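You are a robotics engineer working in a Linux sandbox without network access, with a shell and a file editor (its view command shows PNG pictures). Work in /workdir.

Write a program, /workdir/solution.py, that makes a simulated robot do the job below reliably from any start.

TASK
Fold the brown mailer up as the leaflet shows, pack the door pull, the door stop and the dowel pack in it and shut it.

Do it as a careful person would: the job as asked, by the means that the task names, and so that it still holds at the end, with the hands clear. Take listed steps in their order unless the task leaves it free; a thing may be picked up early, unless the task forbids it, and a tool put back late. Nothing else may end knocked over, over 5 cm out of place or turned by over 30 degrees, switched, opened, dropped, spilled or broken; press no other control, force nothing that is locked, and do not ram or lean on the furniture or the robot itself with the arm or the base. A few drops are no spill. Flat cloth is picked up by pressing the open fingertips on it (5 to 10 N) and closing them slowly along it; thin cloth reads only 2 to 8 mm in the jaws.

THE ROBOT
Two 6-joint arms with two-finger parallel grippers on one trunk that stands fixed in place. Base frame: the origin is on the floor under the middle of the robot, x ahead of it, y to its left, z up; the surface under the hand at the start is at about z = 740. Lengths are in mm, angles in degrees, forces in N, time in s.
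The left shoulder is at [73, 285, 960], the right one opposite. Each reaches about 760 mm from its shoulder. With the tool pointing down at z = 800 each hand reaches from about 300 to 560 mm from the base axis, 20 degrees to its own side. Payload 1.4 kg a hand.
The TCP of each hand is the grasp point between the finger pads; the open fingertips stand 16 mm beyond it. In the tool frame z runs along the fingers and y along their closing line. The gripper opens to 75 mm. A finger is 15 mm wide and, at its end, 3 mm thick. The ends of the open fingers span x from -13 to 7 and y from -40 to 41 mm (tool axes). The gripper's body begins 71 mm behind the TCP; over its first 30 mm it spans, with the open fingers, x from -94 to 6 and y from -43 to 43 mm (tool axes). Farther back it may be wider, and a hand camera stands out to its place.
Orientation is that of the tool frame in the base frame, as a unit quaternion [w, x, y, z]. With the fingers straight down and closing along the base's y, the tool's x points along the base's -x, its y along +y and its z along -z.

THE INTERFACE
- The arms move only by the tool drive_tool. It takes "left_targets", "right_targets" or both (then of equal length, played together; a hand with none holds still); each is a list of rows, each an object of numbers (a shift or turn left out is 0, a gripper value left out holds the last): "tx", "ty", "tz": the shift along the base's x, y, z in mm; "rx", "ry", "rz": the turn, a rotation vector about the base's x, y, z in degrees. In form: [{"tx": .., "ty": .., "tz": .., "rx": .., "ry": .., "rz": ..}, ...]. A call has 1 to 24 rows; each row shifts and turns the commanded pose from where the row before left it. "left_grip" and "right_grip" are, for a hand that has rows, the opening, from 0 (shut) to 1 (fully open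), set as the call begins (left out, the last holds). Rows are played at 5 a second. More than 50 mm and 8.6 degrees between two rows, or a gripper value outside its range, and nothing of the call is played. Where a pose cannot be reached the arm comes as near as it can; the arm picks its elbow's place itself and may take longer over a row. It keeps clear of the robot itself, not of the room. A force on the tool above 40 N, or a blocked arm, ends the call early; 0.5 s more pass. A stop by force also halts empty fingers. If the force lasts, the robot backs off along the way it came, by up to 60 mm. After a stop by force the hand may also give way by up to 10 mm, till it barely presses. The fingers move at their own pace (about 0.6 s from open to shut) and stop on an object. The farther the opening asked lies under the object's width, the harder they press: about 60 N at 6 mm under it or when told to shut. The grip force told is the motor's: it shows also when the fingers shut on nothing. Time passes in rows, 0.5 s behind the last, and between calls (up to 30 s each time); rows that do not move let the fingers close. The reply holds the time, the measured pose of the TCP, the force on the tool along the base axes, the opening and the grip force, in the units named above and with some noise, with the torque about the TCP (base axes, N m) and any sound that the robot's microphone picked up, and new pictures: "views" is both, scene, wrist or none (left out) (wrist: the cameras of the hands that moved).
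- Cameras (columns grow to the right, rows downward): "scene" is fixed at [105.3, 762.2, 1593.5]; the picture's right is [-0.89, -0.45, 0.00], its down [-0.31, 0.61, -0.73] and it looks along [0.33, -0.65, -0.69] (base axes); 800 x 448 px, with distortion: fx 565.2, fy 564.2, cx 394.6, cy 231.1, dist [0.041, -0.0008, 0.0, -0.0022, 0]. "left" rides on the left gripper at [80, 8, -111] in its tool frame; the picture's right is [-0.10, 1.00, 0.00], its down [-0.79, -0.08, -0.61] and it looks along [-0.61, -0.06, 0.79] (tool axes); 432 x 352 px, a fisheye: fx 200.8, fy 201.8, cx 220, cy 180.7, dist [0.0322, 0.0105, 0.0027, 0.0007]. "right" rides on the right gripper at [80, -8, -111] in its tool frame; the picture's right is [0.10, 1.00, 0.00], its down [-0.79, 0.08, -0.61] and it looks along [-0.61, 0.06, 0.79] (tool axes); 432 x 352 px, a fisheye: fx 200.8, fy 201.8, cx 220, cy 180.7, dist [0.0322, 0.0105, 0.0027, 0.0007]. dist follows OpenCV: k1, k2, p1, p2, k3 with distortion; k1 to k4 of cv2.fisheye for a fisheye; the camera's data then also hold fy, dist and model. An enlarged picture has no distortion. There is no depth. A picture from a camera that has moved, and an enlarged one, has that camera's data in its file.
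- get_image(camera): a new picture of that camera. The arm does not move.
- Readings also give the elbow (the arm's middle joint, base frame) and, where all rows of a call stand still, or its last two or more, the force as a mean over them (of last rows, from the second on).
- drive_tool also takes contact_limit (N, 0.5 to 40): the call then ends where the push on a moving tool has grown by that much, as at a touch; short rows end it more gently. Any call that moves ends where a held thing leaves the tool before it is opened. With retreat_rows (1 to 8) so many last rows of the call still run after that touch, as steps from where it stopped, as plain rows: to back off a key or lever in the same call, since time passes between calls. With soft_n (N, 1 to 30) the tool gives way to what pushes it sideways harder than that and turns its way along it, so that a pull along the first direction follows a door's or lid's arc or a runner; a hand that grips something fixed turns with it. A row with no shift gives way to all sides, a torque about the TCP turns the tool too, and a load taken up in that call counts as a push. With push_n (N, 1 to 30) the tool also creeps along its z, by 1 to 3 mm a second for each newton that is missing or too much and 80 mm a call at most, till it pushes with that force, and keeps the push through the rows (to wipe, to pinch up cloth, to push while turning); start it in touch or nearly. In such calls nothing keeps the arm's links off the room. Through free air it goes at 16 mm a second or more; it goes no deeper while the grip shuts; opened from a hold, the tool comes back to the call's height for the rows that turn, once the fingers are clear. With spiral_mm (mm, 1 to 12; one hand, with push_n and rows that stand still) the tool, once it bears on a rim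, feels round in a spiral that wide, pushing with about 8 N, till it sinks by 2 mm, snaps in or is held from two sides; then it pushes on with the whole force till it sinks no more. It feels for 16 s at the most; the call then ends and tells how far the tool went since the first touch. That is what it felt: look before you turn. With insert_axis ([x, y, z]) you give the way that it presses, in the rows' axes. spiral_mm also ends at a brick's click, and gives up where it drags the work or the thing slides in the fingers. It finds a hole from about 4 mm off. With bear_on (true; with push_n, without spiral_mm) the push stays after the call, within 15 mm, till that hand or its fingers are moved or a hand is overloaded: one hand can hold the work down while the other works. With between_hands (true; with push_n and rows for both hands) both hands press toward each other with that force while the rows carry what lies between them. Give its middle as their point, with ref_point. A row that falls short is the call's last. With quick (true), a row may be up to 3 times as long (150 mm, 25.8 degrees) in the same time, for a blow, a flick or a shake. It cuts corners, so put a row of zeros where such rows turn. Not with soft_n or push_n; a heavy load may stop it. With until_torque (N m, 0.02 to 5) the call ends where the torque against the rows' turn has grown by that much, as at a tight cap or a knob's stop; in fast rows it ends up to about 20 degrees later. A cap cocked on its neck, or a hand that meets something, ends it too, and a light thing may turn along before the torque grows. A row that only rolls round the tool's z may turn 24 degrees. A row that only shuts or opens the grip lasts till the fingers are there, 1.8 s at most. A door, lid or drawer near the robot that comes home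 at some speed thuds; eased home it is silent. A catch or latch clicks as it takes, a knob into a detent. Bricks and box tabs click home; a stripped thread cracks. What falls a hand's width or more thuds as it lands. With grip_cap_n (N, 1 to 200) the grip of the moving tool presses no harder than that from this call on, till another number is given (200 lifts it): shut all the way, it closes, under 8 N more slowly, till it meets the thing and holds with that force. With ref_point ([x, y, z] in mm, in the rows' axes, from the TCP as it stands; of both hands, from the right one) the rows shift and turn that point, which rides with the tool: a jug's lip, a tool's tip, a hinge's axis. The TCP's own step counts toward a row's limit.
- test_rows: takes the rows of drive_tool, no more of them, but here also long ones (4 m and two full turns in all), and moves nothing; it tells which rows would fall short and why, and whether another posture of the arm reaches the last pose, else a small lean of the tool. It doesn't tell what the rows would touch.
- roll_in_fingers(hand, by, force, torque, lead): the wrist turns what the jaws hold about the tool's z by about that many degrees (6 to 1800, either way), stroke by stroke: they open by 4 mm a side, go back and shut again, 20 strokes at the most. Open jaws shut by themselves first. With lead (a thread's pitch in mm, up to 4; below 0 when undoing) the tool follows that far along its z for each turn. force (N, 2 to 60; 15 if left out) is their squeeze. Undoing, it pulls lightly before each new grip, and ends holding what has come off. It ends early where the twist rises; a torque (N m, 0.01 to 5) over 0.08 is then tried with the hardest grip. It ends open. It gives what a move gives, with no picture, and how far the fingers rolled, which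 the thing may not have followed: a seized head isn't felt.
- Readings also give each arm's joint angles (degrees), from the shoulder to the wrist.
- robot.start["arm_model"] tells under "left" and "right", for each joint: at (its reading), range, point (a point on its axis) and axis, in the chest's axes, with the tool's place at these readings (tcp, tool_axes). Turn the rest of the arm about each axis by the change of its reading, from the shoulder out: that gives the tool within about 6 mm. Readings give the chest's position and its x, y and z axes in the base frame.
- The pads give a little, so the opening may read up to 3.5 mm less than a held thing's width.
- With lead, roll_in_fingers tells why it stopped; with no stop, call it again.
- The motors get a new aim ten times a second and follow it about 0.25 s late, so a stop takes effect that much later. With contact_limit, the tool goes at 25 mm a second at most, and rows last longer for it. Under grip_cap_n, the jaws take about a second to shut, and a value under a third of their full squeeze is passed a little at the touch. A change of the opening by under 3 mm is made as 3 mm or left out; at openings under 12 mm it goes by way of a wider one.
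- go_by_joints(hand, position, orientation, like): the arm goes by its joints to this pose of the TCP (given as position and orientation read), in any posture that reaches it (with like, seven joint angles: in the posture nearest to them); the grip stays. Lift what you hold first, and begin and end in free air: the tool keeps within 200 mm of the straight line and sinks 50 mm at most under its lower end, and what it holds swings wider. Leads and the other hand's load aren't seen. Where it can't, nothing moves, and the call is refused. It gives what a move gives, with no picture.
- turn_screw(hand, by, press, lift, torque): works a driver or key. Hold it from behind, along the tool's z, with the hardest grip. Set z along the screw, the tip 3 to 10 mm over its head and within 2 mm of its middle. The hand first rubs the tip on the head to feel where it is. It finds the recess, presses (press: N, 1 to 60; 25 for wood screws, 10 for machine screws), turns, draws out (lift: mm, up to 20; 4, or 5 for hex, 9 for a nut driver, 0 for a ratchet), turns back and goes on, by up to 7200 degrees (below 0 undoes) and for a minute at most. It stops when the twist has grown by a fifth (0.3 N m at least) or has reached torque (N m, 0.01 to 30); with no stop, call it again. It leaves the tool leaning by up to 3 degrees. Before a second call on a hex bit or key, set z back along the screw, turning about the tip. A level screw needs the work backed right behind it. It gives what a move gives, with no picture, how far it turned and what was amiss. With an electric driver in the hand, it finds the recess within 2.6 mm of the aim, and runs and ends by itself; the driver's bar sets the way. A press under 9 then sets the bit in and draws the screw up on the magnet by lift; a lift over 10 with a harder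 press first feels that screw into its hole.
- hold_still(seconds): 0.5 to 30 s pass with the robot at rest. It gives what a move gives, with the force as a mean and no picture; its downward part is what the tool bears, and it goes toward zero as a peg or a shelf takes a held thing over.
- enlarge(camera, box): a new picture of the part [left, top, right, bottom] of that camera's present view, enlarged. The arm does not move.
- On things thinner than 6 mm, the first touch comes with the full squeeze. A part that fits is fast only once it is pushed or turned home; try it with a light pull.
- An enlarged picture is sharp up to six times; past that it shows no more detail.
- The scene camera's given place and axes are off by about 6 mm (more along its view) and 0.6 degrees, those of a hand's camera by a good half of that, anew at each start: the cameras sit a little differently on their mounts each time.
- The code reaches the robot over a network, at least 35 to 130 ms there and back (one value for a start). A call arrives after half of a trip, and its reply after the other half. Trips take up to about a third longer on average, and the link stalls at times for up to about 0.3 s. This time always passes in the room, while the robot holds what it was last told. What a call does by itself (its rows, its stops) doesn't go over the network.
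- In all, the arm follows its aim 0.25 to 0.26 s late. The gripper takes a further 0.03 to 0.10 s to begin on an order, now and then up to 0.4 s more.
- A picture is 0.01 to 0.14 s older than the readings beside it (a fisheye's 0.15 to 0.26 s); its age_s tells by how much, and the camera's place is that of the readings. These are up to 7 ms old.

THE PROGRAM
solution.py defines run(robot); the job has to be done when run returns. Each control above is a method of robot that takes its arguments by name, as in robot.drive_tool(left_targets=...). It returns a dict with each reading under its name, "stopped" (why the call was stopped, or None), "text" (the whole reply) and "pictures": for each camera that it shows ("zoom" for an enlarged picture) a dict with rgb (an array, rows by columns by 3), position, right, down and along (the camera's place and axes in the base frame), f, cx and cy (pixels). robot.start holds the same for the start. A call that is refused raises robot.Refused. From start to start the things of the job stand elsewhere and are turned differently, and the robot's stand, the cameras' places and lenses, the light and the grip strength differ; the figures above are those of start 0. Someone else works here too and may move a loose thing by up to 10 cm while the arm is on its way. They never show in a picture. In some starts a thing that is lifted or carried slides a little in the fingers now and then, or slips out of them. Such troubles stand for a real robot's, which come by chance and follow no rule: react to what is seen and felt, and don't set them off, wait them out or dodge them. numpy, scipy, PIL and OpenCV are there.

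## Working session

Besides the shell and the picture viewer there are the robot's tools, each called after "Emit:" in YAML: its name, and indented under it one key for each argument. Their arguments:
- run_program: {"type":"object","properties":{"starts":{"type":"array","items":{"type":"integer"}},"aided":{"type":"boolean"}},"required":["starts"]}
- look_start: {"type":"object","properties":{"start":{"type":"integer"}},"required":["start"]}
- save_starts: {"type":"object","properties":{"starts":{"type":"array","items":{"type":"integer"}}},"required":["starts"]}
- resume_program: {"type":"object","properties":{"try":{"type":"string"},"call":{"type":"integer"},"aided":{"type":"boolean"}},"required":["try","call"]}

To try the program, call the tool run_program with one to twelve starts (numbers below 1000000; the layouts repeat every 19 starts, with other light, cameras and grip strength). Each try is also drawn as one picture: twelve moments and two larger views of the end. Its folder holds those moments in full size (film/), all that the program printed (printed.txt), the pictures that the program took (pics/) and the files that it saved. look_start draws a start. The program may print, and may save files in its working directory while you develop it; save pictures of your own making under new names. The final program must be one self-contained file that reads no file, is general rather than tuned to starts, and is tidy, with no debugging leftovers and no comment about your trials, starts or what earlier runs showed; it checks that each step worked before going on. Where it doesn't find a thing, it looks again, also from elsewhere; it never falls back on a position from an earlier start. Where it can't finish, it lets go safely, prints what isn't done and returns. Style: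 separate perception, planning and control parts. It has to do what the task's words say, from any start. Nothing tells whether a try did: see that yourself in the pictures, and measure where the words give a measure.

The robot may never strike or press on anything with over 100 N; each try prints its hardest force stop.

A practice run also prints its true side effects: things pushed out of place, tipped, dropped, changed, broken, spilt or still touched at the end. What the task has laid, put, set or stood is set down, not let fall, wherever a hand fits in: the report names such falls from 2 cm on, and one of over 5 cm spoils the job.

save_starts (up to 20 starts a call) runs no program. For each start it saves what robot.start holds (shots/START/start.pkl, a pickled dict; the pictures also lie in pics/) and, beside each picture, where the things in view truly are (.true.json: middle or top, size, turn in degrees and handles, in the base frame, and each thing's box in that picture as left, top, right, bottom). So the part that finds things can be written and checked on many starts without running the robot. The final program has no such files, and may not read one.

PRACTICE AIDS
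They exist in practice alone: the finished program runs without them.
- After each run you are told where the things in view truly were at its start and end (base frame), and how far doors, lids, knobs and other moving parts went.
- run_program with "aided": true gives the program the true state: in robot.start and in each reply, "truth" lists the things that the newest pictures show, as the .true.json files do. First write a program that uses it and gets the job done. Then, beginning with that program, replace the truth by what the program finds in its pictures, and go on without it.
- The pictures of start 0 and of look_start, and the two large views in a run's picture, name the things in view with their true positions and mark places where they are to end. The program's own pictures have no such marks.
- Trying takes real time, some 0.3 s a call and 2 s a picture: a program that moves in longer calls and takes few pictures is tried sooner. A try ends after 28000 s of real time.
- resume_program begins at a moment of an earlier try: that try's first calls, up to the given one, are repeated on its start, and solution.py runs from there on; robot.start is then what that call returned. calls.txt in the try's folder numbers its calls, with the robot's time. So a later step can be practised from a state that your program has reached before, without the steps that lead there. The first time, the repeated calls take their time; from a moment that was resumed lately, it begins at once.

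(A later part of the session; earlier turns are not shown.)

```bash
cd /workdir && ls && wc -l *.py *.sh
```

```text
a1.py
a2.py
a3.py
a4.py
a5.py
a6.py
b.sh
base.py
build.py
check.py
core.py
ctl.py
d.sh
dev.py
devx.py
dry.py
e1.py
e10.py
e11.py
e2.py
e3.py
e4.py
e5.py
e6.py
e7.py
e8.py
e9.py
g1.py
g10.py
g11.py
g12.py
g13.py
g2.py
g3.py
g4.py
g5.py
g6.py
g7.py
g8.py
g9.py
geo.py
kin.py
model.py
mont.py
motion.py
opt.py
opt2.py
pics
runs
s17.py
shots
sight.py
solution.py
start0
steps.py
t1.py
t2.py
tape.py
tmp
tp.py
v.sh
v1.py
vis.py
x1.py
x2.py
x3.py
x4.py
x5.py
x6.py
x7.py
x8.py
    17 a1.py
    32 a2.py
    41 a3.py
    12 a4.py
    61 a5.py
    59 a6.py
   101 base.py
     7 build.py
   104 check.py
   224 core.py
    93 ctl.py
    58 dev.py
    28 devx.py
    20 dry.py
    26 e1.py
    32 e10.py
    31 e11.py
    19 e2.py
    17 e3.py
    11 e4.py
    24 e5.py
    21 e6.py
    19 e7.py
    25 e8.py
    18 e9.py
    13 g1.py
    11 g10.py
    13 g11.py
    18 g12.py
    10 g13.py
    19 g2.py
     8 g3.py
    13 g4.py
     8 g5.py
     9 g6.py
    10 g7.py
    19 g8.py
     8 g9.py
    33 geo.py
    33 kin.py
    44 model.py
    14 mont.py
   245 motion.py
    51 opt.py
    35 opt2.py
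     8 s17.py
   217 sight.py
   945 solution.py
    76 steps.py
    16 t1.py
    10 t2.py
    23 tape.py
     6 tp.py
    10 v1.py
    42 vis.py
     5 x1.py
    16 x2.py
    17 x3.py
    24 x4.py
     5 x5.py
    34 x6.py
    29 x7.py
    28 x8.py
     1 b.sh
     1 d.sh
     2 v.sh
  3229 total
```

```bash
cd /workdir && cat core.py motion.py
```

```text
import copy

import cv2
import numpy as np
from scipy.ndimage import gaussian_filter, map_coordinates
from scipy.optimize import least_squares
from scipy.spatial import cKDTree
from scipy.spatial.transform import Rotation, Slerp

TABLE = 740.0
UP = np.array([0.0, 0.0, 1.0])


def unit(v):
    v = np.asarray(v, float)
    return v / np.linalg.norm(v)


def cos(a):
    return np.cos(np.radians(a))


def sin(a):
    return np.sin(np.radians(a))


def heading(v):
    return np.degrees(np.arctan2(v[1], v[0]))


def wrap(a, period=360):
    return (a + period / 2) % period - period / 2


def turn(axis, angle):
    """Rotation matrix for an angle about a unit axis."""
    x, y, z = axis
    c, s = cos(angle), sin(angle)
    k = 1 - c
    return np.array([[c + x * x * k, x * y * k - z * s, x * z * k + y * s],
                     [y * x * k + z * s, c + y * y * k, y * z * k - x * s],
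                     [z * x * k - y * s, z * y * k + x * s, c + z * z * k]])


def from_rotvec(v):
    return Rotation.from_rotvec(np.radians(v)).as_matrix()


def to_rotvec(rot):
    return np.degrees(Rotation.from_matrix(rot).as_rotvec())


def from_quat(q):
    return Rotation.from_quat([q[1], q[2], q[3], q[0]]).as_matrix()


def axes(fingers, camera):
    """Tool orientation from the way the fingers point and the side on which the camera sits."""
    z = unit(fingers)
    x = unit(np.asarray(camera, float) - z * (np.asarray(camera, float) @ z))
    return np.column_stack([x, np.cross(z, x), z])


def slope(azimuth, dip):
    """Direction toward an azimuth and down by an angle."""
    return np.array([cos(azimuth) * cos(dip), sin(azimuth) * cos(dip), -sin(dip)])


def leaning(azimuth, tilt=0, roll=0):
    """Tool orientation with the fingers tilted from straight down toward an azimuth."""
    return turn(UP, azimuth) @ turn((0, 1, 0), -tilt) @ np.diag([-1.0, 1, -1]) @ turn(UP, roll)


class Chain:
    """Kinematics of one arm."""
    JOINTS = [0, 1, 3, 4, 5, 6]
    STRETCHED = np.array([[180], [180], [158], [180], [180], [180]])

    def __init__(self, model, chest=(0, 0, 960.0)):
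        self.at = np.array(model['at'])[self.JOINTS]
        self.range = np.minimum(np.array(model['range'])[self.JOINTS], self.STRETCHED)
        self.points = np.array(model['point'])[self.JOINTS] + chest
        self.axes = np.array([unit(model['axis'][j]) for j in self.JOINTS])
        self.tcp = np.array(model['tcp']) + chest
        self.rot = Rotation.from_matrix(np.array(model['tool_axes']).T).as_matrix()

    def corrected(self, errors):
        """This chain with offsets in its six joints and a tilt of its mount."""
        chain, tilt, foot = copy.copy(self), from_rotvec(errors[6:9]), self.points[0]
        chain.at = self.at - errors[:6]
        chain.points, chain.tcp = foot + (self.points - foot) @ tilt.T, foot + tilt @ (self.tcp - foot)
        chain.axes, chain.rot = self.axes @ tilt.T, tilt @ self.rot
        return chain

    def links(self, q):
        """TCP, tool axes, and a point and the direction of each joint axis."""
        rot, shift, points, directions = np.eye(3), np.zeros(3), [], []
        for point, axis, angle in zip(self.points, self.axes, q - self.at):
            points.append(rot @ point + shift)
            directions.append(rot @ axis)
            step = turn(axis, angle)
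            shift = shift + rot @ (point - step @ point)
            rot = rot @ step
        return rot @ self.tcp + shift, rot @ self.rot, np.array(points), np.array(directions)

    def pose(self, q):
        return self.links(q)[:2]

    def solve(self, tcp, rot, q, steps=60):
        """Joint angles for a pose, sought from q, and by how much they miss it."""
        low, high = self.range.T
        best, damping = None, 100.0
        for _ in range(steps):
            p, r, points, directions = self.links(q)
            error = np.r_[tcp - p, 200 * np.radians(to_rotvec(rot @ r.T))]
            miss = np.linalg.norm(error)
            if best is None or miss < best[1]:
                best = q, miss, error, np.c_[np.cross(directions, p - points), 200 * directions].T
                damping = max(100.0, damping / 3)
            else:
                damping *= 6
            q, miss, error, jac = best
            if miss < 0.05 or damping > 1e7:
                break
            push = jac.T @ error
            jac = jac * ~(((q <= low) & (push < 0)) | ((q >= high) & (push > 0)))
            step = np.degrees(jac.T @ np.linalg.solve(jac @ jac.T + damping * np.eye(6), error))
            q = np.clip(q + step * 25 / max(25, np.abs(step).max()), low, high)
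        return best[:2]


def mailer_panels():
    """Outline, hinge and parent of each panel, in the plane of the flat blank: u across, v toward the lid."""
    panels = {}

    def add(name, parent, pivot, axis, outline):
        panels[name] = dict(parent=parent, pivot=np.array([*pivot, 0.0]), axis=np.array([*axis, 0.0]),
                            outline=np.array(outline, float))

    def both(half):
        return half + [(-u, v) for u, v in half[::-1]]

    add('base', None, (0, 0), (1, 0), both([(108.3, -64), (108.3, 64)]))
    add('front', 'base', (0, -64), (-1, 0),
        both([(0.1, -126), (6, -127.5), (10, -132), (11, -136.5), (105.3, -136.5), (105.3, -64)]))
    add('back', 'base', (0, 64), (1, 0), both([(105.3, 64), (105.3, 137)]))
    add('lid', 'back', (0, 137), (1, 0), both([(97.3, 137), (97.3, 261.4)]))
    add('tuck', 'lid', (0, 261.4), (1, 0),
        both([(93, 261.4), (93, 306), (91.3, 314.4), (86.6, 321.6), (79.4, 326.3), (71, 328)]))
    flaps = [
        ('front ear', 'front', 105, [(105, -135), (140, -132.5), (165, -119.3), (165, -71), (161, -67.3), (105, -67.3)]),
        ('back ear', 'back', 105, [(105, 67.3), (161, 67.3), (165, 71), (165, 119.3), (140, 132.5), (105, 135)]),
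        ('outer', 'base', 108.3, [(108.3, -65.2), (181.3, -65.2), (181.3, 65.2), (108.3, 65.2)]),
        ('top', 'outer', 181.3, [(181.3, -61.3), (188.1, -61.2), (188.1, 61.2), (181.3, 61.3)]),
        ('inner', 'top', 188.1, [(188.1, -61.2), (259.7, -58.2), (259.7, 58.2), (188.1, 61.2)]),
        ('wing', 'lid', 97.1, [(97.1, 139), (107, 140), (118, 144), (129, 151), (141, 162), (152, 175.5),
                               (162, 191), (162, 231), (97.1, 254)])]
    for side, s in (('right', 1), ('left', -1)):
        for name, parent, u, outline in flaps:
            parent = parent if parent in panels else f'{side} {parent}'
            add(f'{side} {name}', parent, (s * u, 0), (0, -s), [(s * a, b) for a, b in outline][::s])
    return panels


PANELS = mailer_panels()
CARD = 3.0


def inside(outline, points):
    """Which points lie in a polygon."""
    x, y = points[..., 0, None], points[..., 1, None]
    a, b = outline, np.roll(outline, -1, 0)
    slope = (b[:, 0] - a[:, 0]) / (b[:, 1] - a[:, 1] + 1e-12)
    return (((a[:, 1] > y) != (b[:, 1] > y)) & (x < a[:, 0] + slope * (y - a[:, 1]))).sum(-1) % 2 == 1


def fill(outline, step):
    """Points that cover a polygon and its rim."""
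    low, high = outline.min(0), outline.max(0)
    grid = np.stack(np.meshgrid(*[np.arange(a + step / 2, b, step) for a, b in zip(low, high)]), -1).reshape(-1, 2)
    rim = [np.linspace(a, b, 1 + int(np.linalg.norm(b - a) / step), endpoint=False)
           for a, b in zip(outline, np.roll(outline, -1, 0))]
    points = np.vstack([grid[inside(outline, grid)], *rim])
    return np.c_[points, np.zeros(len(points))]


SURFACES = {name: fill(panel['outline'], 9) for name, panel in PANELS.items()}


class Mailer:
    """Where the mailer lies and how far each crease is folded."""

    def __init__(self, x, y, yaw, folds=None):
        self.x, self.y, self.yaw = x, y, yaw
        self.folds = dict(folds or {})
        self.rot = turn(UP, yaw)
        self.origin = np.array([x, y, TABLE])

    def point(self, local):
        return self.origin + np.asarray(local, float) @ self.rot.T

    def local(self, point):
        return (np.asarray(point, float) - self.origin) @ self.rot

    def folded(self, folds):
        return Mailer(self.x, self.y, self.yaw, {**self.folds, **folds})

    def frames(self):
        """Rotation and shift that take each panel's mid-plane from the flat blank into the room."""
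        frames = {'base': (self.rot, self.origin + UP * CARD / 2)}
        for name, panel in PANELS.items():
            if panel['parent']:
                rot, shift = frames[panel['parent']]
                fold = turn(panel['axis'], self.folds.get(name, 0))
                frames[name] = rot @ fold, shift + rot @ (panel['pivot'] - fold @ panel['pivot'])
        return frames

    def on(self, name, u, v, off=0.0):
        """Place of a point of the flat blank that rides with a panel, off its outer face, and the panel's axes."""
        rot, shift = self.frames()[name]
        return rot @ [u, v, -off] + shift, rot

    def cloud(self):
        return np.vstack([SURFACES[name] @ rot.T + shift for name, (rot, shift) in self.frames().items()])
from core import *

FINGERTIP = 16.0
JAW = 75.0
NO_FORCE = np.zeros(3)
SHELF = 162, 852
ESCAPES = (0, 0), (60, 0), (130, 0), (210, 0), (20, 70), (90, 90)


class Setback(Exception):
    """A step did not go as planned."""


def hand_spheres(gap):
    """Centres, in the tool frame, and radii of spheres that cover the gripper and its camera."""
    spheres = [(x, s * (gap / 2 + r / 2), FINGERTIP - h, r) for s in (1, -1)
               for h, back, r in ((4, -4, 4), (12, -10, 4), (22, -17, 5), (36, -30, 8), (52, -48, 11), (64, -70, 12))
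               for x in np.linspace(back, 6.5 - r, 1 + int((6.5 - back) / (1.6 * r)))]
    wide = max(41, gap / 2 + 22) - 12
    spheres += [(x, y, -70, 14) for x in np.linspace(-82, -6, 5) for y in np.linspace(-wide, wide, 5)]
    spheres += [(-44, 0, z, 38) for z in (-100, -130, -160)] + [(x, 0, -128, 12) for x in (10, 30, 50)]
    return np.array(spheres + [(88, 0, -120, 26)])


class Arm:
    """Turns wanted fingertip poses and forces into joint aims that allow for soft joints, friction and play."""
    STIFFNESS = np.array([80, 80, 80, 10, 10, 10.0])
    FRICTION = np.array([0.35, 1.25, 0.88, 0.7, 0.82, 0.52])
    PLAY = np.array([0.19, 0.06, 0.05, 0.08, 0.1, 0.0])

    def __init__(self, name, start):
        self.name = name
        self.side = 1 if name == 'left' else -1
        self.stated = self.chain = Chain(start['arm_model'][name])
        self.bias = np.array([0, 0, -0.25, 0, 0, 0])
        self.point = np.array([0, 0, FINGERTIP])
        self.grip = None
        self.read(start)
        self.restart()

    def read(self, reply):
        rough = np.array(reply[self.name + '_joint angles'])[Chain.JOINTS]
        self.reading = self.stated.solve(np.array(reply[self.name + '_position']),
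                                         from_quat(reply[self.name + '_orientation']), rough, steps=4)[0]
        self.gap = reply[self.name + '_finger_gap']
        self.load = np.array(reply[self.name + '_wrist_force'])

    def restart(self):
        """Plan on from where the arm stands."""
        self.aim = self.wanted = self.farthest = self.reading
        self.sense = np.zeros(6)
        self.force = NO_FORCE
        self.queue = []

    @property
    def q(self):
        """The joint angles, which trail their motors by the play."""
        return self.reading - self.PLAY * self.sense

    def pose(self, q=None):
        """Place of the working point, and the tool axes."""
        tcp, rot = self.chain.pose(self.q if q is None else q)
        return tcp + rot @ self.point, rot

    def planned(self):
        return self.pose(self.wanted)

    def solve(self, place, rot, q):
        return self.chain.solve(place - rot @ self.point, rot, q)

    def posture(self, place, rot):
        """Joint readings for a pose, wherever the arm stands now, and by how much they miss it."""
        azimuth = heading(place - self.chain.points[0])
        best = None
        for roll in (0, -80, 80):
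            found = self.solve(place, rot, np.array([azimuth, 50, 60, 40, 90, roll]))
            best = found if best is None or found[1] < best[1] else best
            if best[1] < 0.1:
                break
        return best

    def step(self, q, force):
        moved = q - self.farthest
        self.sense = np.where((moved * self.sense <= 0) & (np.abs(moved) > 0.15), np.sign(moved), self.sense)
        self.farthest = np.where(moved * self.sense > 0, q, self.farthest)
        tcp, rot, points, directions = self.chain.links(q)
        torque = np.cross(directions, tcp + rot @ self.point - points) @ force / 1000
        aim = q + self.bias + (self.FRICTION + self.PLAY) * self.sense + np.degrees(torque / self.STIFFNESS)
        self.queue.append(np.clip(aim, self.chain.range[:, 0] + 0.3, self.chain.range[:, 1] - 0.3))
        self.wanted, self.force = q, force

    def line(self, place=None, rot=None, force=None, speed=120, spin=35, rows=1):
        """Queue a straight move of the working point, ending with this force on what it touches."""
        p0, r0 = self.planned()
        f0 = self.force
        shift = np.zeros(3) if place is None else place - p0
        swing = np.zeros(3) if rot is None else to_rotvec(rot @ r0.T)
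        force = f0 if force is None else np.asarray(force, float)
        rows = int(max(rows, np.ceil(5 * max(np.linalg.norm(shift) / speed, np.linalg.norm(swing) / spin) - 0.02)))
        for f in np.arange(1, rows + 1) / rows:
            q, miss = self.solve(p0 + f * shift, from_rotvec(f * swing) @ r0, self.wanted)
            if miss > 2: say('   IK miss', self.name, round(miss, 1), p0 + f * shift, q)
            if miss > 15:
                raise Setback(f'the {self.name} arm cannot reach there')
            self.step(q, f0 + f * (force - f0))

    def spheres(self, q):
        """Centres and radii of spheres that cover the arm from the elbow on."""
        tcp, rot, points, directions = self.chain.links(q)
        hand = hand_spheres(self.gap if self.grip is None else max(self.gap, self.grip * JAW))
        links = np.r_[np.linspace(points[2], points[3], 9), [points[4], points[4] - 42 * directions[4]]]
        return np.r_[tcp + hand[:, :3] @ rot.T, links], np.r_[hand[:, 3], np.full(len(links), 38)]

    def room(self, q, things, beside=None, beyond=0):
        """Least distance of the arm, from so far behind the fingertips on, to things, table, shelf and the other arm."""
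        points, sizes = self.spheres(q)
        counted = np.linalg.norm(points - self.pose(q)[0], axis=1) >= beyond
        points, sizes = points[counted], sizes[counted]
        gaps = [things.query(points)[0], points[:, 2] - TABLE,
                np.hypot(np.maximum(points[:, 0] - SHELF[0], 0), np.maximum(points[:, 2] - SHELF[1], 0))]
        if beside is not None:
            gaps.append((np.linalg.norm(points[:, None] - beside[0], axis=-1) - beside[1]).min(1) - 20)
        return (np.min(gaps, 0) - sizes).min()

    def margin(self, q):
        """Degrees left to the nearest joint limit."""
        return np.abs(q[:, None] - self.chain.range).min()

    def route(self, stations):
        """Postures, a row apart, of an eased move by the joints through some postures."""
        stations = np.array([self.wanted, *stations])
        poses = [self.pose(q) for q in stations]
        rows = [0.01 + max(np.abs(qb - qa).max() / 6, np.linalg.norm(b[0] - a[0]) / 32,
                           np.linalg.norm(to_rotvec(b[1] @ a[1].T)) / 6)
                for qa, qb, a, b in zip(stations, stations[1:], poses, poses[1:])]
        marks, count = np.r_[0, np.cumsum(rows)], 3 + int(sum(rows))
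        at = marks[-1] * (1 - cos(180 * np.arange(1, count + 1) / count)) / 2
        return np.stack([np.interp(at, marks, joint) for joint in stations.T], 1)

    def correct(self):
        """Queue a nudge that takes out what is left of the error at the end of a free move."""
        error = self.wanted - self.q
        sense = np.where(np.abs(error) > 0.1, np.sign(error), self.sense)
        nudge = np.where(np.abs(error) > 0.1, error + 0.8 * (self.FRICTION + self.PLAY) * (sense - self.sense), 0)
        self.queue.append(self.aim + nudge)
        self.sense, self.farthest = sense, self.wanted

    def use(self, finger=None, gap=None):
        """Work with the middle of the fingertips, or with the one fingertip that lies toward a direction."""
        across = 0 if finger is None else np.sign(self.planned()[1][:, 1] @ finger) * (self.gap if gap is None else gap) / 2
        self.point = np.array([0, across, FINGERTIP])

    def open(self, gap):
        self.grip = float(np.clip(gap / JAW, 0, 1))


def rest_pose(arm):
    """Where an arm waits: high, on its own side and out of the other's way."""
    return np.array([250, 470 * arm.side, 960.0]), leaning(35 * arm.side)


class Rig:
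    """Plays the queued moves of both arms."""

    def __init__(self, robot):
        self.robot = robot
        self.left, self.right = Arm('left', robot.start), Arm('right', robot.start)
        self.arms = self.left, self.right

    def other(self, arm):
        return self.left if arm is self.right else self.right

    def note(self, reply):
        for arm in self.arms:
            arm.read(reply)
        return reply

    def go(self, still=0, **options):
        arms = [arm for arm in self.arms if arm.queue or arm.grip is not None]
        count = max(1, max(len(arm.queue) for arm in arms)) + still
        rows = {arm: [] for arm in arms}
        for i in range(count):
            steps = {}
            for arm in arms:
                p0, r0 = arm.stated.pose(arm.aim)
                arm.aim = arm.queue[i] if i < len(arm.queue) else arm.aim
                p1, r1 = arm.stated.pose(arm.aim)
                steps[arm] = np.r_[p1 - p0, to_rotvec(r1 @ r0.T)]
            parts = 1 + int(max(max(np.linalg.norm(s[:3]) / 49, np.linalg.norm(s[3:]) / 8.5) for s in steps.values()))
            for arm in arms:
                rows[arm] += [dict(zip(('tx', 'ty', 'tz', 'rx', 'ry', 'rz'), (steps[arm] / parts).tolist()))] * parts
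        options.update({arm.name + '_grip': arm.grip for arm in arms if arm.grip is not None})
        for arm in arms:
            arm.queue, arm.grip = [], None
        for i in range(0, len(rows[arms[0]]), 24):
            reply = self.note(self.robot.drive_tool(**{a.name + '_targets': rows[a][i:i + 24] for a in arms}, **options))
            if reply['stopped'] or 'short' in reply['text']:
                say('   STOP', reply['stopped'], [l for l in reply['text'].split(chr(10)) if 'short' in l or 'stop' in l])
                raise Setback('a move was cut short')
        return reply

    def obstacles(self):
        return np.zeros((1, 3))

    def travel(self, arm, place, rot):
        """Queue a move through free air, by the first of some ways that keeps clear of everything."""
        goal, miss = arm.posture(place, rot)
        if miss > 15:
            say('   IK miss travel', arm.name, round(miss, 1), place, goal)
            raise Setback(f'the {arm.name} arm cannot reach there')
        things, other = cKDTree(self.obstacles()), self.other(arm)
        beside = other.spheres(other.wanted)

        def room(q):
            return arm.room(q, things, beside)

        def raised(q, height, back):
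            p, r = arm.pose(q)
            return arm.solve(p + height * UP - back * r[:, 2], r, q)[0]

        ends = room(arm.wanted), room(goal)
        home = arm.posture(*rest_pose(arm))[0]
        ways = [[]] + [[raised(arm.wanted, *a), *via, raised(goal, *b)] for via in ([], [home])
                       for a in ESCAPES for b in ESCAPES]
        best = None
        for way in sorted(ways, key=lambda way: np.abs(np.diff([arm.wanted, *way, goal], axis=0)).max(1).sum()):
            route = arm.route([*way, goal])
            places = np.array([arm.pose(q)[0] for q in route])
            wanted = np.minimum(30, np.minimum(ends[0] + 0.2 * np.linalg.norm(places - arm.planned()[0], axis=1),
                                               ends[1] + 0.2 * np.linalg.norm(places - place, axis=1)))
            lack = max(need - room(q) for need, q in zip(wanted, route))
            best = (lack, route) if best is None or lack < best[0] else best
            if lack < 3:
                break
        if best[0] >= 3 or min(ends) < 3: say('   TRAVEL', arm.name, 'lack', best[0], 'ends', *ends)
        for q in best[1]:
            arm.step(q, NO_FORCE)

    def settle(self, arm, tolerance=1.5):
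        """Play what is queued and bring the arm onto its planned place."""
        self.go(still=2)
        for _ in range(3):
            if np.linalg.norm(arm.pose()[0] - arm.planned()[0]) > tolerance:
                arm.correct()
                self.go(still=2)
```

```bash
cd /workdir && cat sight.py base.py
```

```text
from motion import *


class View:
    """A picture with the camera that took it."""

    def __init__(self, picture, place=None, rot=None, hidden=None):
        self.picture = picture
        self.rgb = picture['rgb']
        self.place = np.array(picture['position'], float) if place is None else place
        self.rot = np.column_stack([picture[k] for k in ('right', 'down', 'along')]) if rot is None else rot
        self.hidden = np.zeros(self.rgb.shape[:2], bool) if hidden is None else hidden

    def moved(self, change):
        """The same picture as seen by a camera shifted and turned a little."""
        return View(self.picture, self.place + change[:3], from_rotvec(change[3:]) @ self.rot, self.hidden)

    def project(self, points):
        """Pixels of points in the room; those that the lens cannot see land far outside the picture."""
        lens = self.picture
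        x, y, z = np.moveaxis((points - self.place) @ self.rot, -1, 0)
        if lens.get('model') == 'fisheye':
            r = np.hypot(x, y) + 1e-9
            angle = np.arctan2(r, z)
            gain = angle * np.polyval([*lens['dist'][::-1], 1], angle ** 2) / r
            a, b, seen = x * gain, y * gain, angle < 1.4
        else:
            a, b = x / np.maximum(z, 1), y / np.maximum(z, 1)
            r2 = a * a + b * b
            k1, k2, p1, p2, k3 = lens.get('dist', np.zeros(5))
            gain = np.polyval([k3, k2, k1, 1], r2)
            a, b = (a * gain + 2 * p1 * a * b + p2 * (r2 + 2 * a * a),
                    b * gain + 2 * p2 * a * b + p1 * (r2 + 2 * b * b))
            seen = (z > 1) & (r2 < 1.5)
        pixels = np.stack([lens['cx'] + lens['f'] * a, lens['cy'] + lens.get('fy', lens['f']) * b], -1)
        return np.where(seen[..., None], pixels, -1000.0)

    def shows(self, pixels):
        """Which pixels lie in the picture and are not covered."""
        return map_coordinates((~self.hidden).astype(np.uint8), [pixels[..., 1], pixels[..., 0]], order=0) > 0

    def sample(self, image, pixels):
        return map_coordinates(image, [pixels[..., 1], pixels[..., 0]], order=1)

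    def yellowness(self):
        """High on card and pale wood, low on the table, the floor and the robot, in light and in shade."""
        r, g, b = np.log(gaussian_filter(self.rgb.astype(np.float32), (0.8, 0.8, 0)) + 12).transpose(2, 0, 1)
        return g - b - 0.25 * (r - g)


def gripper_solids(gap):
    """Point sets in the tool frame whose hulls hold the fingers and the gripper's body."""
    profile = [(0, -6, 2.5), (20, -20, 6), (40, -38, 13), (55, -58, 18), (68, -90, 22), (74, -94, 24)]
    solids = [[(x, s * y, FINGERTIP - h) for h, back, thick in (lower, upper)
               for x in np.linspace(back, 6.5, 5) for y in (gap / 2, gap / 2 + thick)]
              for s in (1, -1) for lower, upper in zip(profile, profile[1:])]
    wide = max(48, gap / 2 + 24)
    for half, ends in ((wide, (-57, -74)), (45, (-60, -100))):
        solids.append([(x, y, z) for x in (-94, -40, 6.5) for y in np.linspace(-half, half, 7) for z in ends])
    solids.append([(-44 + 32 * cos(a), 32 * sin(a), z) for a in range(0, 360, 30) for z in (-100, -150, -200)])
    return [np.array(solid, float) for solid in solids]


class HandCamera:
    """The camera on one hand, with what has been learnt about its mount."""

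    def __init__(self, arm, start):
        self.arm = arm
        view = View(start['pictures'][arm.name])
        tcp, rot = arm.stated.pose(arm.reading)
        self.nominal = (view.place - tcp) @ rot, rot.T @ view.rot
        self.mount = np.zeros(6)

    def pose(self, tcp, rot, mount):
        return tcp + rot @ (self.nominal[0] + mount[:3]), rot @ from_rotvec(mount[3:]) @ self.nominal[1]

    def view(self, picture):
        """The picture with the camera's true place; the joint readings follow from the place that it states."""
        arm, stated = self.arm, View(picture)
        rot = stated.rot @ self.nominal[1].T
        arm.reading = arm.stated.solve(stated.place - rot @ self.nominal[0], rot, arm.reading, steps=6)[0]
        tcp, rot = arm.chain.pose(arm.q)
        view = View(picture, *self.pose(tcp, rot, self.mount))
        hidden = np.zeros(view.hidden.shape, np.uint8)
        for solid in gripper_solids(self.arm.gap):
            pixels = view.project(tcp + solid @ rot.T)
            cv2.fillConvexPoly(hidden, cv2.convexHull(pixels[pixels[:, 0] > -999].astype(np.int32)), 1)
        rows, columns = np.indices(hidden.shape)
        hidden[np.hypot(columns - picture['cx'], rows - picture['cy']) > 1.12 * picture['f']] = 1
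        view.hidden = cv2.dilate(hidden, np.ones((13, 13), np.uint8)) > 0
        return view


def table_grid(x_range, y_range, step, height=TABLE):
    x, y = np.meshgrid(np.arange(*x_range, step), np.arange(*y_range, step), indexing='ij')
    return np.stack([x, y, np.full(x.shape, height)], -1).astype(float)


def flat_outline():
    """Points round the rim of the flat blank, with their outward normals."""
    points, normals = [], []
    for panel in PANELS.values():
        for a, b in zip(panel['outline'], np.roll(panel['outline'], -1, 0)):
            count = round(np.linalg.norm(b - a) / 6)
            for f in (np.arange(count) + 0.5) / max(count, 1):
                point, normal = a + f * (b - a), unit([b[1] - a[1], a[0] - b[0]])
                beyond = point + np.outer([1, 5], normal)
                if not any(inside(other['outline'], beyond).any() for other in PANELS.values()):
                    points.append([*point, CARD])
                    normals.append([*normal, 0])
    return np.array(points), np.array(normals)


FLAT_OUTLINE = flat_outline()


def search_blank(view, near=None):
    """Rough pose of the flat blank: the best match of its outline to the card colour on the table."""
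    step, half = 8, 46
    grid = table_grid((200 - half * step, 620 + half * step), (-350 - half * step, 350 + half * step), step)
    pixels = view.project(grid)
    seen, colour = view.shows(pixels), view.sample(view.yellowness(), pixels)
    low, high = np.percentile(colour[seen], [40, 96])
    card = (np.clip(2 * (colour - (low + high) / 2) / (high - low + 1e-3), -0.7, 0.7) * seen).astype(np.float32)
    best = None
    for yaw in range(-180, 180, 5) if near is None else near.yaw + np.arange(-16, 17, 4):
        shape = np.zeros((2 * half + 1, 2 * half + 1), np.uint8)
        for panel in PANELS.values():
            corners = panel['outline'] @ turn(UP, yaw)[:2, :2].T / step + half
            cv2.fillPoly(shape, [np.round(corners[:, ::-1]).astype(np.int32)], 1)
        template = 1.5 * shape - 0.5 * cv2.dilate(shape, np.ones((9, 9), np.uint8))
        score = cv2.matchTemplate(card, template.astype(np.float32), cv2.TM_CCORR)
        if near is not None:
            score[np.linalg.norm(grid[half:-half, half:-half] - near.origin, axis=-1) > 130] = -1e9
        i, j = np.unravel_index(score.argmax(), score.shape)
        if best is None or score[i, j] > best[0]:
            best = score[i, j], Mailer(*grid[i + half, j + half, :2], yaw)
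    return best[1]


def register(view, blank, reaches=(22, 14, 8, 5, 3, 3)):
    """Correct a view's camera pose by the rim of the flat blank; also gives how many rim points fit."""
    image = gaussian_filter(view.rgb.astype(np.float32) @ np.float32([0.3, 0.9, -0.6]), 0.7)
    points, outward = blank.point(FLAT_OUTLINE[0]), FLAT_OUTLINE[1] @ blank.rot.T
    fitting = 0
    for reach in reaches:
        pixels = view.project(points)
        along = view.project(points + np.cross(UP, outward)) - pixels
        normal = along[:, ::-1] * [1, -1] / (np.linalg.norm(along, axis=1)[:, None] + 1e-9)
        normal *= np.sign(((view.project(points + outward) - pixels) * normal).sum(1))[:, None]
        offsets = np.arange(-reach - 1.5, reach + 1.6, 0.5)
        across = pixels[:, None] + offsets[:, None] * normal[:, None]
        profile, seen = view.sample(image, across), view.shows(across)
        found, strength = peaks((profile[:, :-2] - profile[:, 2:]) * seen[:, :-2] * seen[:, 2:])
        good = (strength > 4) & view.shows(pixels)
        if good.sum() < 40:
            return view, 0
        target = pixels + (offsets[1] + 0.5 * found)[:, None] * normal
        for _ in range(4):
            def misfit(change):
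                return ((view.moved(change).project(points[good]) - target[good]) * normal[good]).sum(1)
            change, residual = robust_step(misfit, np.array([20, 20, 20, 6, 6, 6.0]))
            view = view.moved(change)
        fitting = int((np.abs(residual) < 0.8).sum())
    return view, fitting


def sight_blank(view, blank):
    """The view with its camera placed where it must be if the flat blank lies at this pose."""
    rough = search_blank(view, blank)
    view = View(view.picture, blank.point(rough.local(view.place)), blank.rot @ rough.rot.T @ view.rot, view.hidden)
    return register(view, blank)


def peaks(curves):
    """Place, to a fraction of a step, and height of the top of each row."""
    rows, top = np.arange(len(curves)), curves[:, 1:-1].argmax(1) + 1
    a, b, c = curves[rows, top - 1], curves[rows, top], curves[rows, top + 1]
    return top + np.clip(0.5 * (a - c) / np.minimum(a - 2 * b + c, -1e-6), -1, 1), b


def robust_step(misfit, spread):
    """One Gauss-Newton step that gives little weight to outliers; spread is how far each unknown may go."""
    residual = misfit(np.zeros(len(spread)))
    jac = np.stack([(misfit(0.01 * e) - residual) / 0.01 for e in np.eye(len(spread))], 1)
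    scale = max(0.4, 1.5 * np.median(np.abs(residual)))
    weight = 1 / (1 + (residual / scale) ** 2) ** 2 / scale ** 2
    normal = jac.T @ (weight[:, None] * jac) + np.diag(1 / spread ** 2)
    return -np.linalg.solve(normal, jac.T @ (weight * residual)), residual


def calibrate(sightings, blank):
    """Fit the joint offsets and camera mounts to views registered on the blank; gives the blank's pose and the misfit.

    A sighting is (hand camera, joint readings, registered view)."""
    cameras = list(dict.fromkeys(camera for camera, _, _ in sightings))
    prior = np.r_[0.01, 0.01, 0.01, np.tile(np.r_[[0.25] * 6, [1.4] * 3, [0.25] * 3, [1.4] * 3], len(cameras))]

    def unpack(x):
        return Mailer(blank.x + x[0], blank.y + x[1], blank.yaw + x[2]), dict(zip(cameras, x[3:].reshape(-1, 15)))

    def misfit(x):
        moved, unknowns = unpack(x)
        chains = {camera: camera.arm.stated.corrected(unknowns[camera]) for camera in cameras}
        errors = []
        for camera, q, view in sightings:
            place, rot = camera.pose(*chains[camera].pose(q), unknowns[camera][9:])
            errors += [moved.local(place) - blank.local(view.place),
                       4 * to_rotvec(moved.rot.T @ rot @ view.rot.T @ blank.rot)]
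        return np.r_[np.concatenate(errors), prior * x]

    rough = least_squares(misfit, np.zeros(len(prior)), max_nfev=5)
    fit = least_squares(misfit, rough.x, loss='soft_l1', f_scale=2.5, max_nfev=8)
    moved, unknowns = unpack(fit.x)
    for camera in cameras:
        camera.arm.chain, camera.mount = camera.arm.stated.corrected(unknowns[camera]), unknowns[camera][9:]
    return moved, np.sqrt(np.mean(fit.fun[:6 * len(sightings)] ** 2))
from sight import *


def viewpoints(arm, camera, target, count):
    """Varied hand poses from which the camera faces the target."""
    spread = np.random.default_rng(1)
    poses = []
    for _ in range(600):
        azimuth = heading(target - arm.chain.points[0])
        rot = from_rotvec([*spread.uniform(-32, 32, 2), 0]) @ leaning(azimuth, 8, spread.uniform(-95, 95))
        gaze = rot @ unit([-0.35, 0, 1])
        place = target + [*spread.uniform(-40, 40, 2), 0] - gaze * spread.uniform(240, 380)
        place = place - rot @ (camera.nominal[0] - arm.point)
        if not (290 < place[0] < 490 and -70 < place[1] * arm.side < 300 and place[2] > TABLE + 100):
            continue
        q, miss = arm.posture(place, rot)
        if miss < 0.5 and np.abs(q[:, None] - arm.chain.range).min() > 8:
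            poses.append((q[5], place, rot))
        if len(poses) == count:
            break
    return [pose[1:] for pose in sorted(poses, key=lambda pose: pose[0])]


class Bench(Rig):
    """The robot with its cameras, and what it knows of the mailer."""

    def __init__(self, robot):
        super().__init__(robot)
        self.cameras = {arm: HandCamera(arm, robot.start) for arm in self.arms}
        self.box = None

    def obstacles(self):
        return np.zeros((1, 3)) if self.box is None else self.box.cloud()

    def shoot(self, arm):
        self.reply = self.robot.get_image(camera=arm.name)
        return self.cameras[arm].view(self.reply['pictures'][arm.name])

    def rest(self, *arms):
        for arm in arms:
            arm.use()
            self.travel(arm, *rest_pose(arm))
        self.go()

    def calibrate(self):
        found = []
        for arm in self.arms:
            view = self.cameras[arm].view(self.robot.start['pictures'][arm.name])
            blank = search_blank(view)
            found.append((register(view, blank)[1], blank))
        blank = max(found, key=lambda item: item[0])[1]
        self.rest(*self.arms)
        sightings = []
        for arm in self.arms:
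            camera, lags = self.cameras[arm], []
            target = 0.5 * blank.point([0, 50, 0]) + 0.5 * np.array([400, 90 * arm.side, TABLE])
            for pose in viewpoints(arm, camera, target, 10):
                self.travel(arm, *pose)
                self.go(still=2)
                view, fitting = sight_blank(self.shoot(arm), blank)
                lags.append(arm.wanted - arm.q)
                if fitting > 100:
                    sightings.append((camera, arm.q, view))
            arm.bias = arm.bias + 0.7 * np.mean(lags, 0)
            self.rest(arm)
        self.box, misfit = calibrate(sightings, blank)
        say('calibrated', len(sightings), round(misfit, 2), [self.box.x, self.box.y, self.box.yaw], *[np.r_[a.stated.at - a.chain.at, self.cameras[a].mount] for a in self.arms])

    def find_flat(self, arm):
        view = self.shoot(arm)
        seen, fitting = sight_blank(view, self.box)
        rot = view.rot @ seen.rot.T
        place = view.place + rot @ (self.box.origin - seen.place)
        self.box = Mailer(place[0], place[1], heading(rot @ self.box.rot[:, 0]), self.box.folds)
        say('flat', fitting, place, self.box.yaw)

    def drag(self, arm, handle, goal, closing):
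        """Slide the mailer to a goal with both open fingertips pressed on a spot of it."""
        box = self.box
        spin = wrap(goal.yaw - box.yaw)
        start = box.point(handle)
        rot = leaning(closing - spin / 2)
        arm.use()
        arm.open(JAW)
        self.travel(arm, start + 70 * UP, rot)
        self.go()
        arm.line(start + 10 * UP, speed=70)
        arm.line(start, speed=20)
        arm.line(force=-12 * UP, rows=3)
        self.go()
        self.show(arm)
        count = 1 + int(max(abs(spin) / 4, np.linalg.norm(goal.origin - box.origin) / 12))
        for f in np.arange(1, count + 1) / count:
            place = start + f * (goal.point(handle) - start)
            arm.line(place, turn(UP, f * spin) @ rot, force=-12 * UP + 6.5 * unit(goal.point(handle) - start + 1e-3))
        self.go()
        self.show(arm)
        arm.line(force=NO_FORCE, rows=3)
        arm.line(goal.point(handle) + 150 * UP)
        self.go(still=1)
        self.box = goal
```

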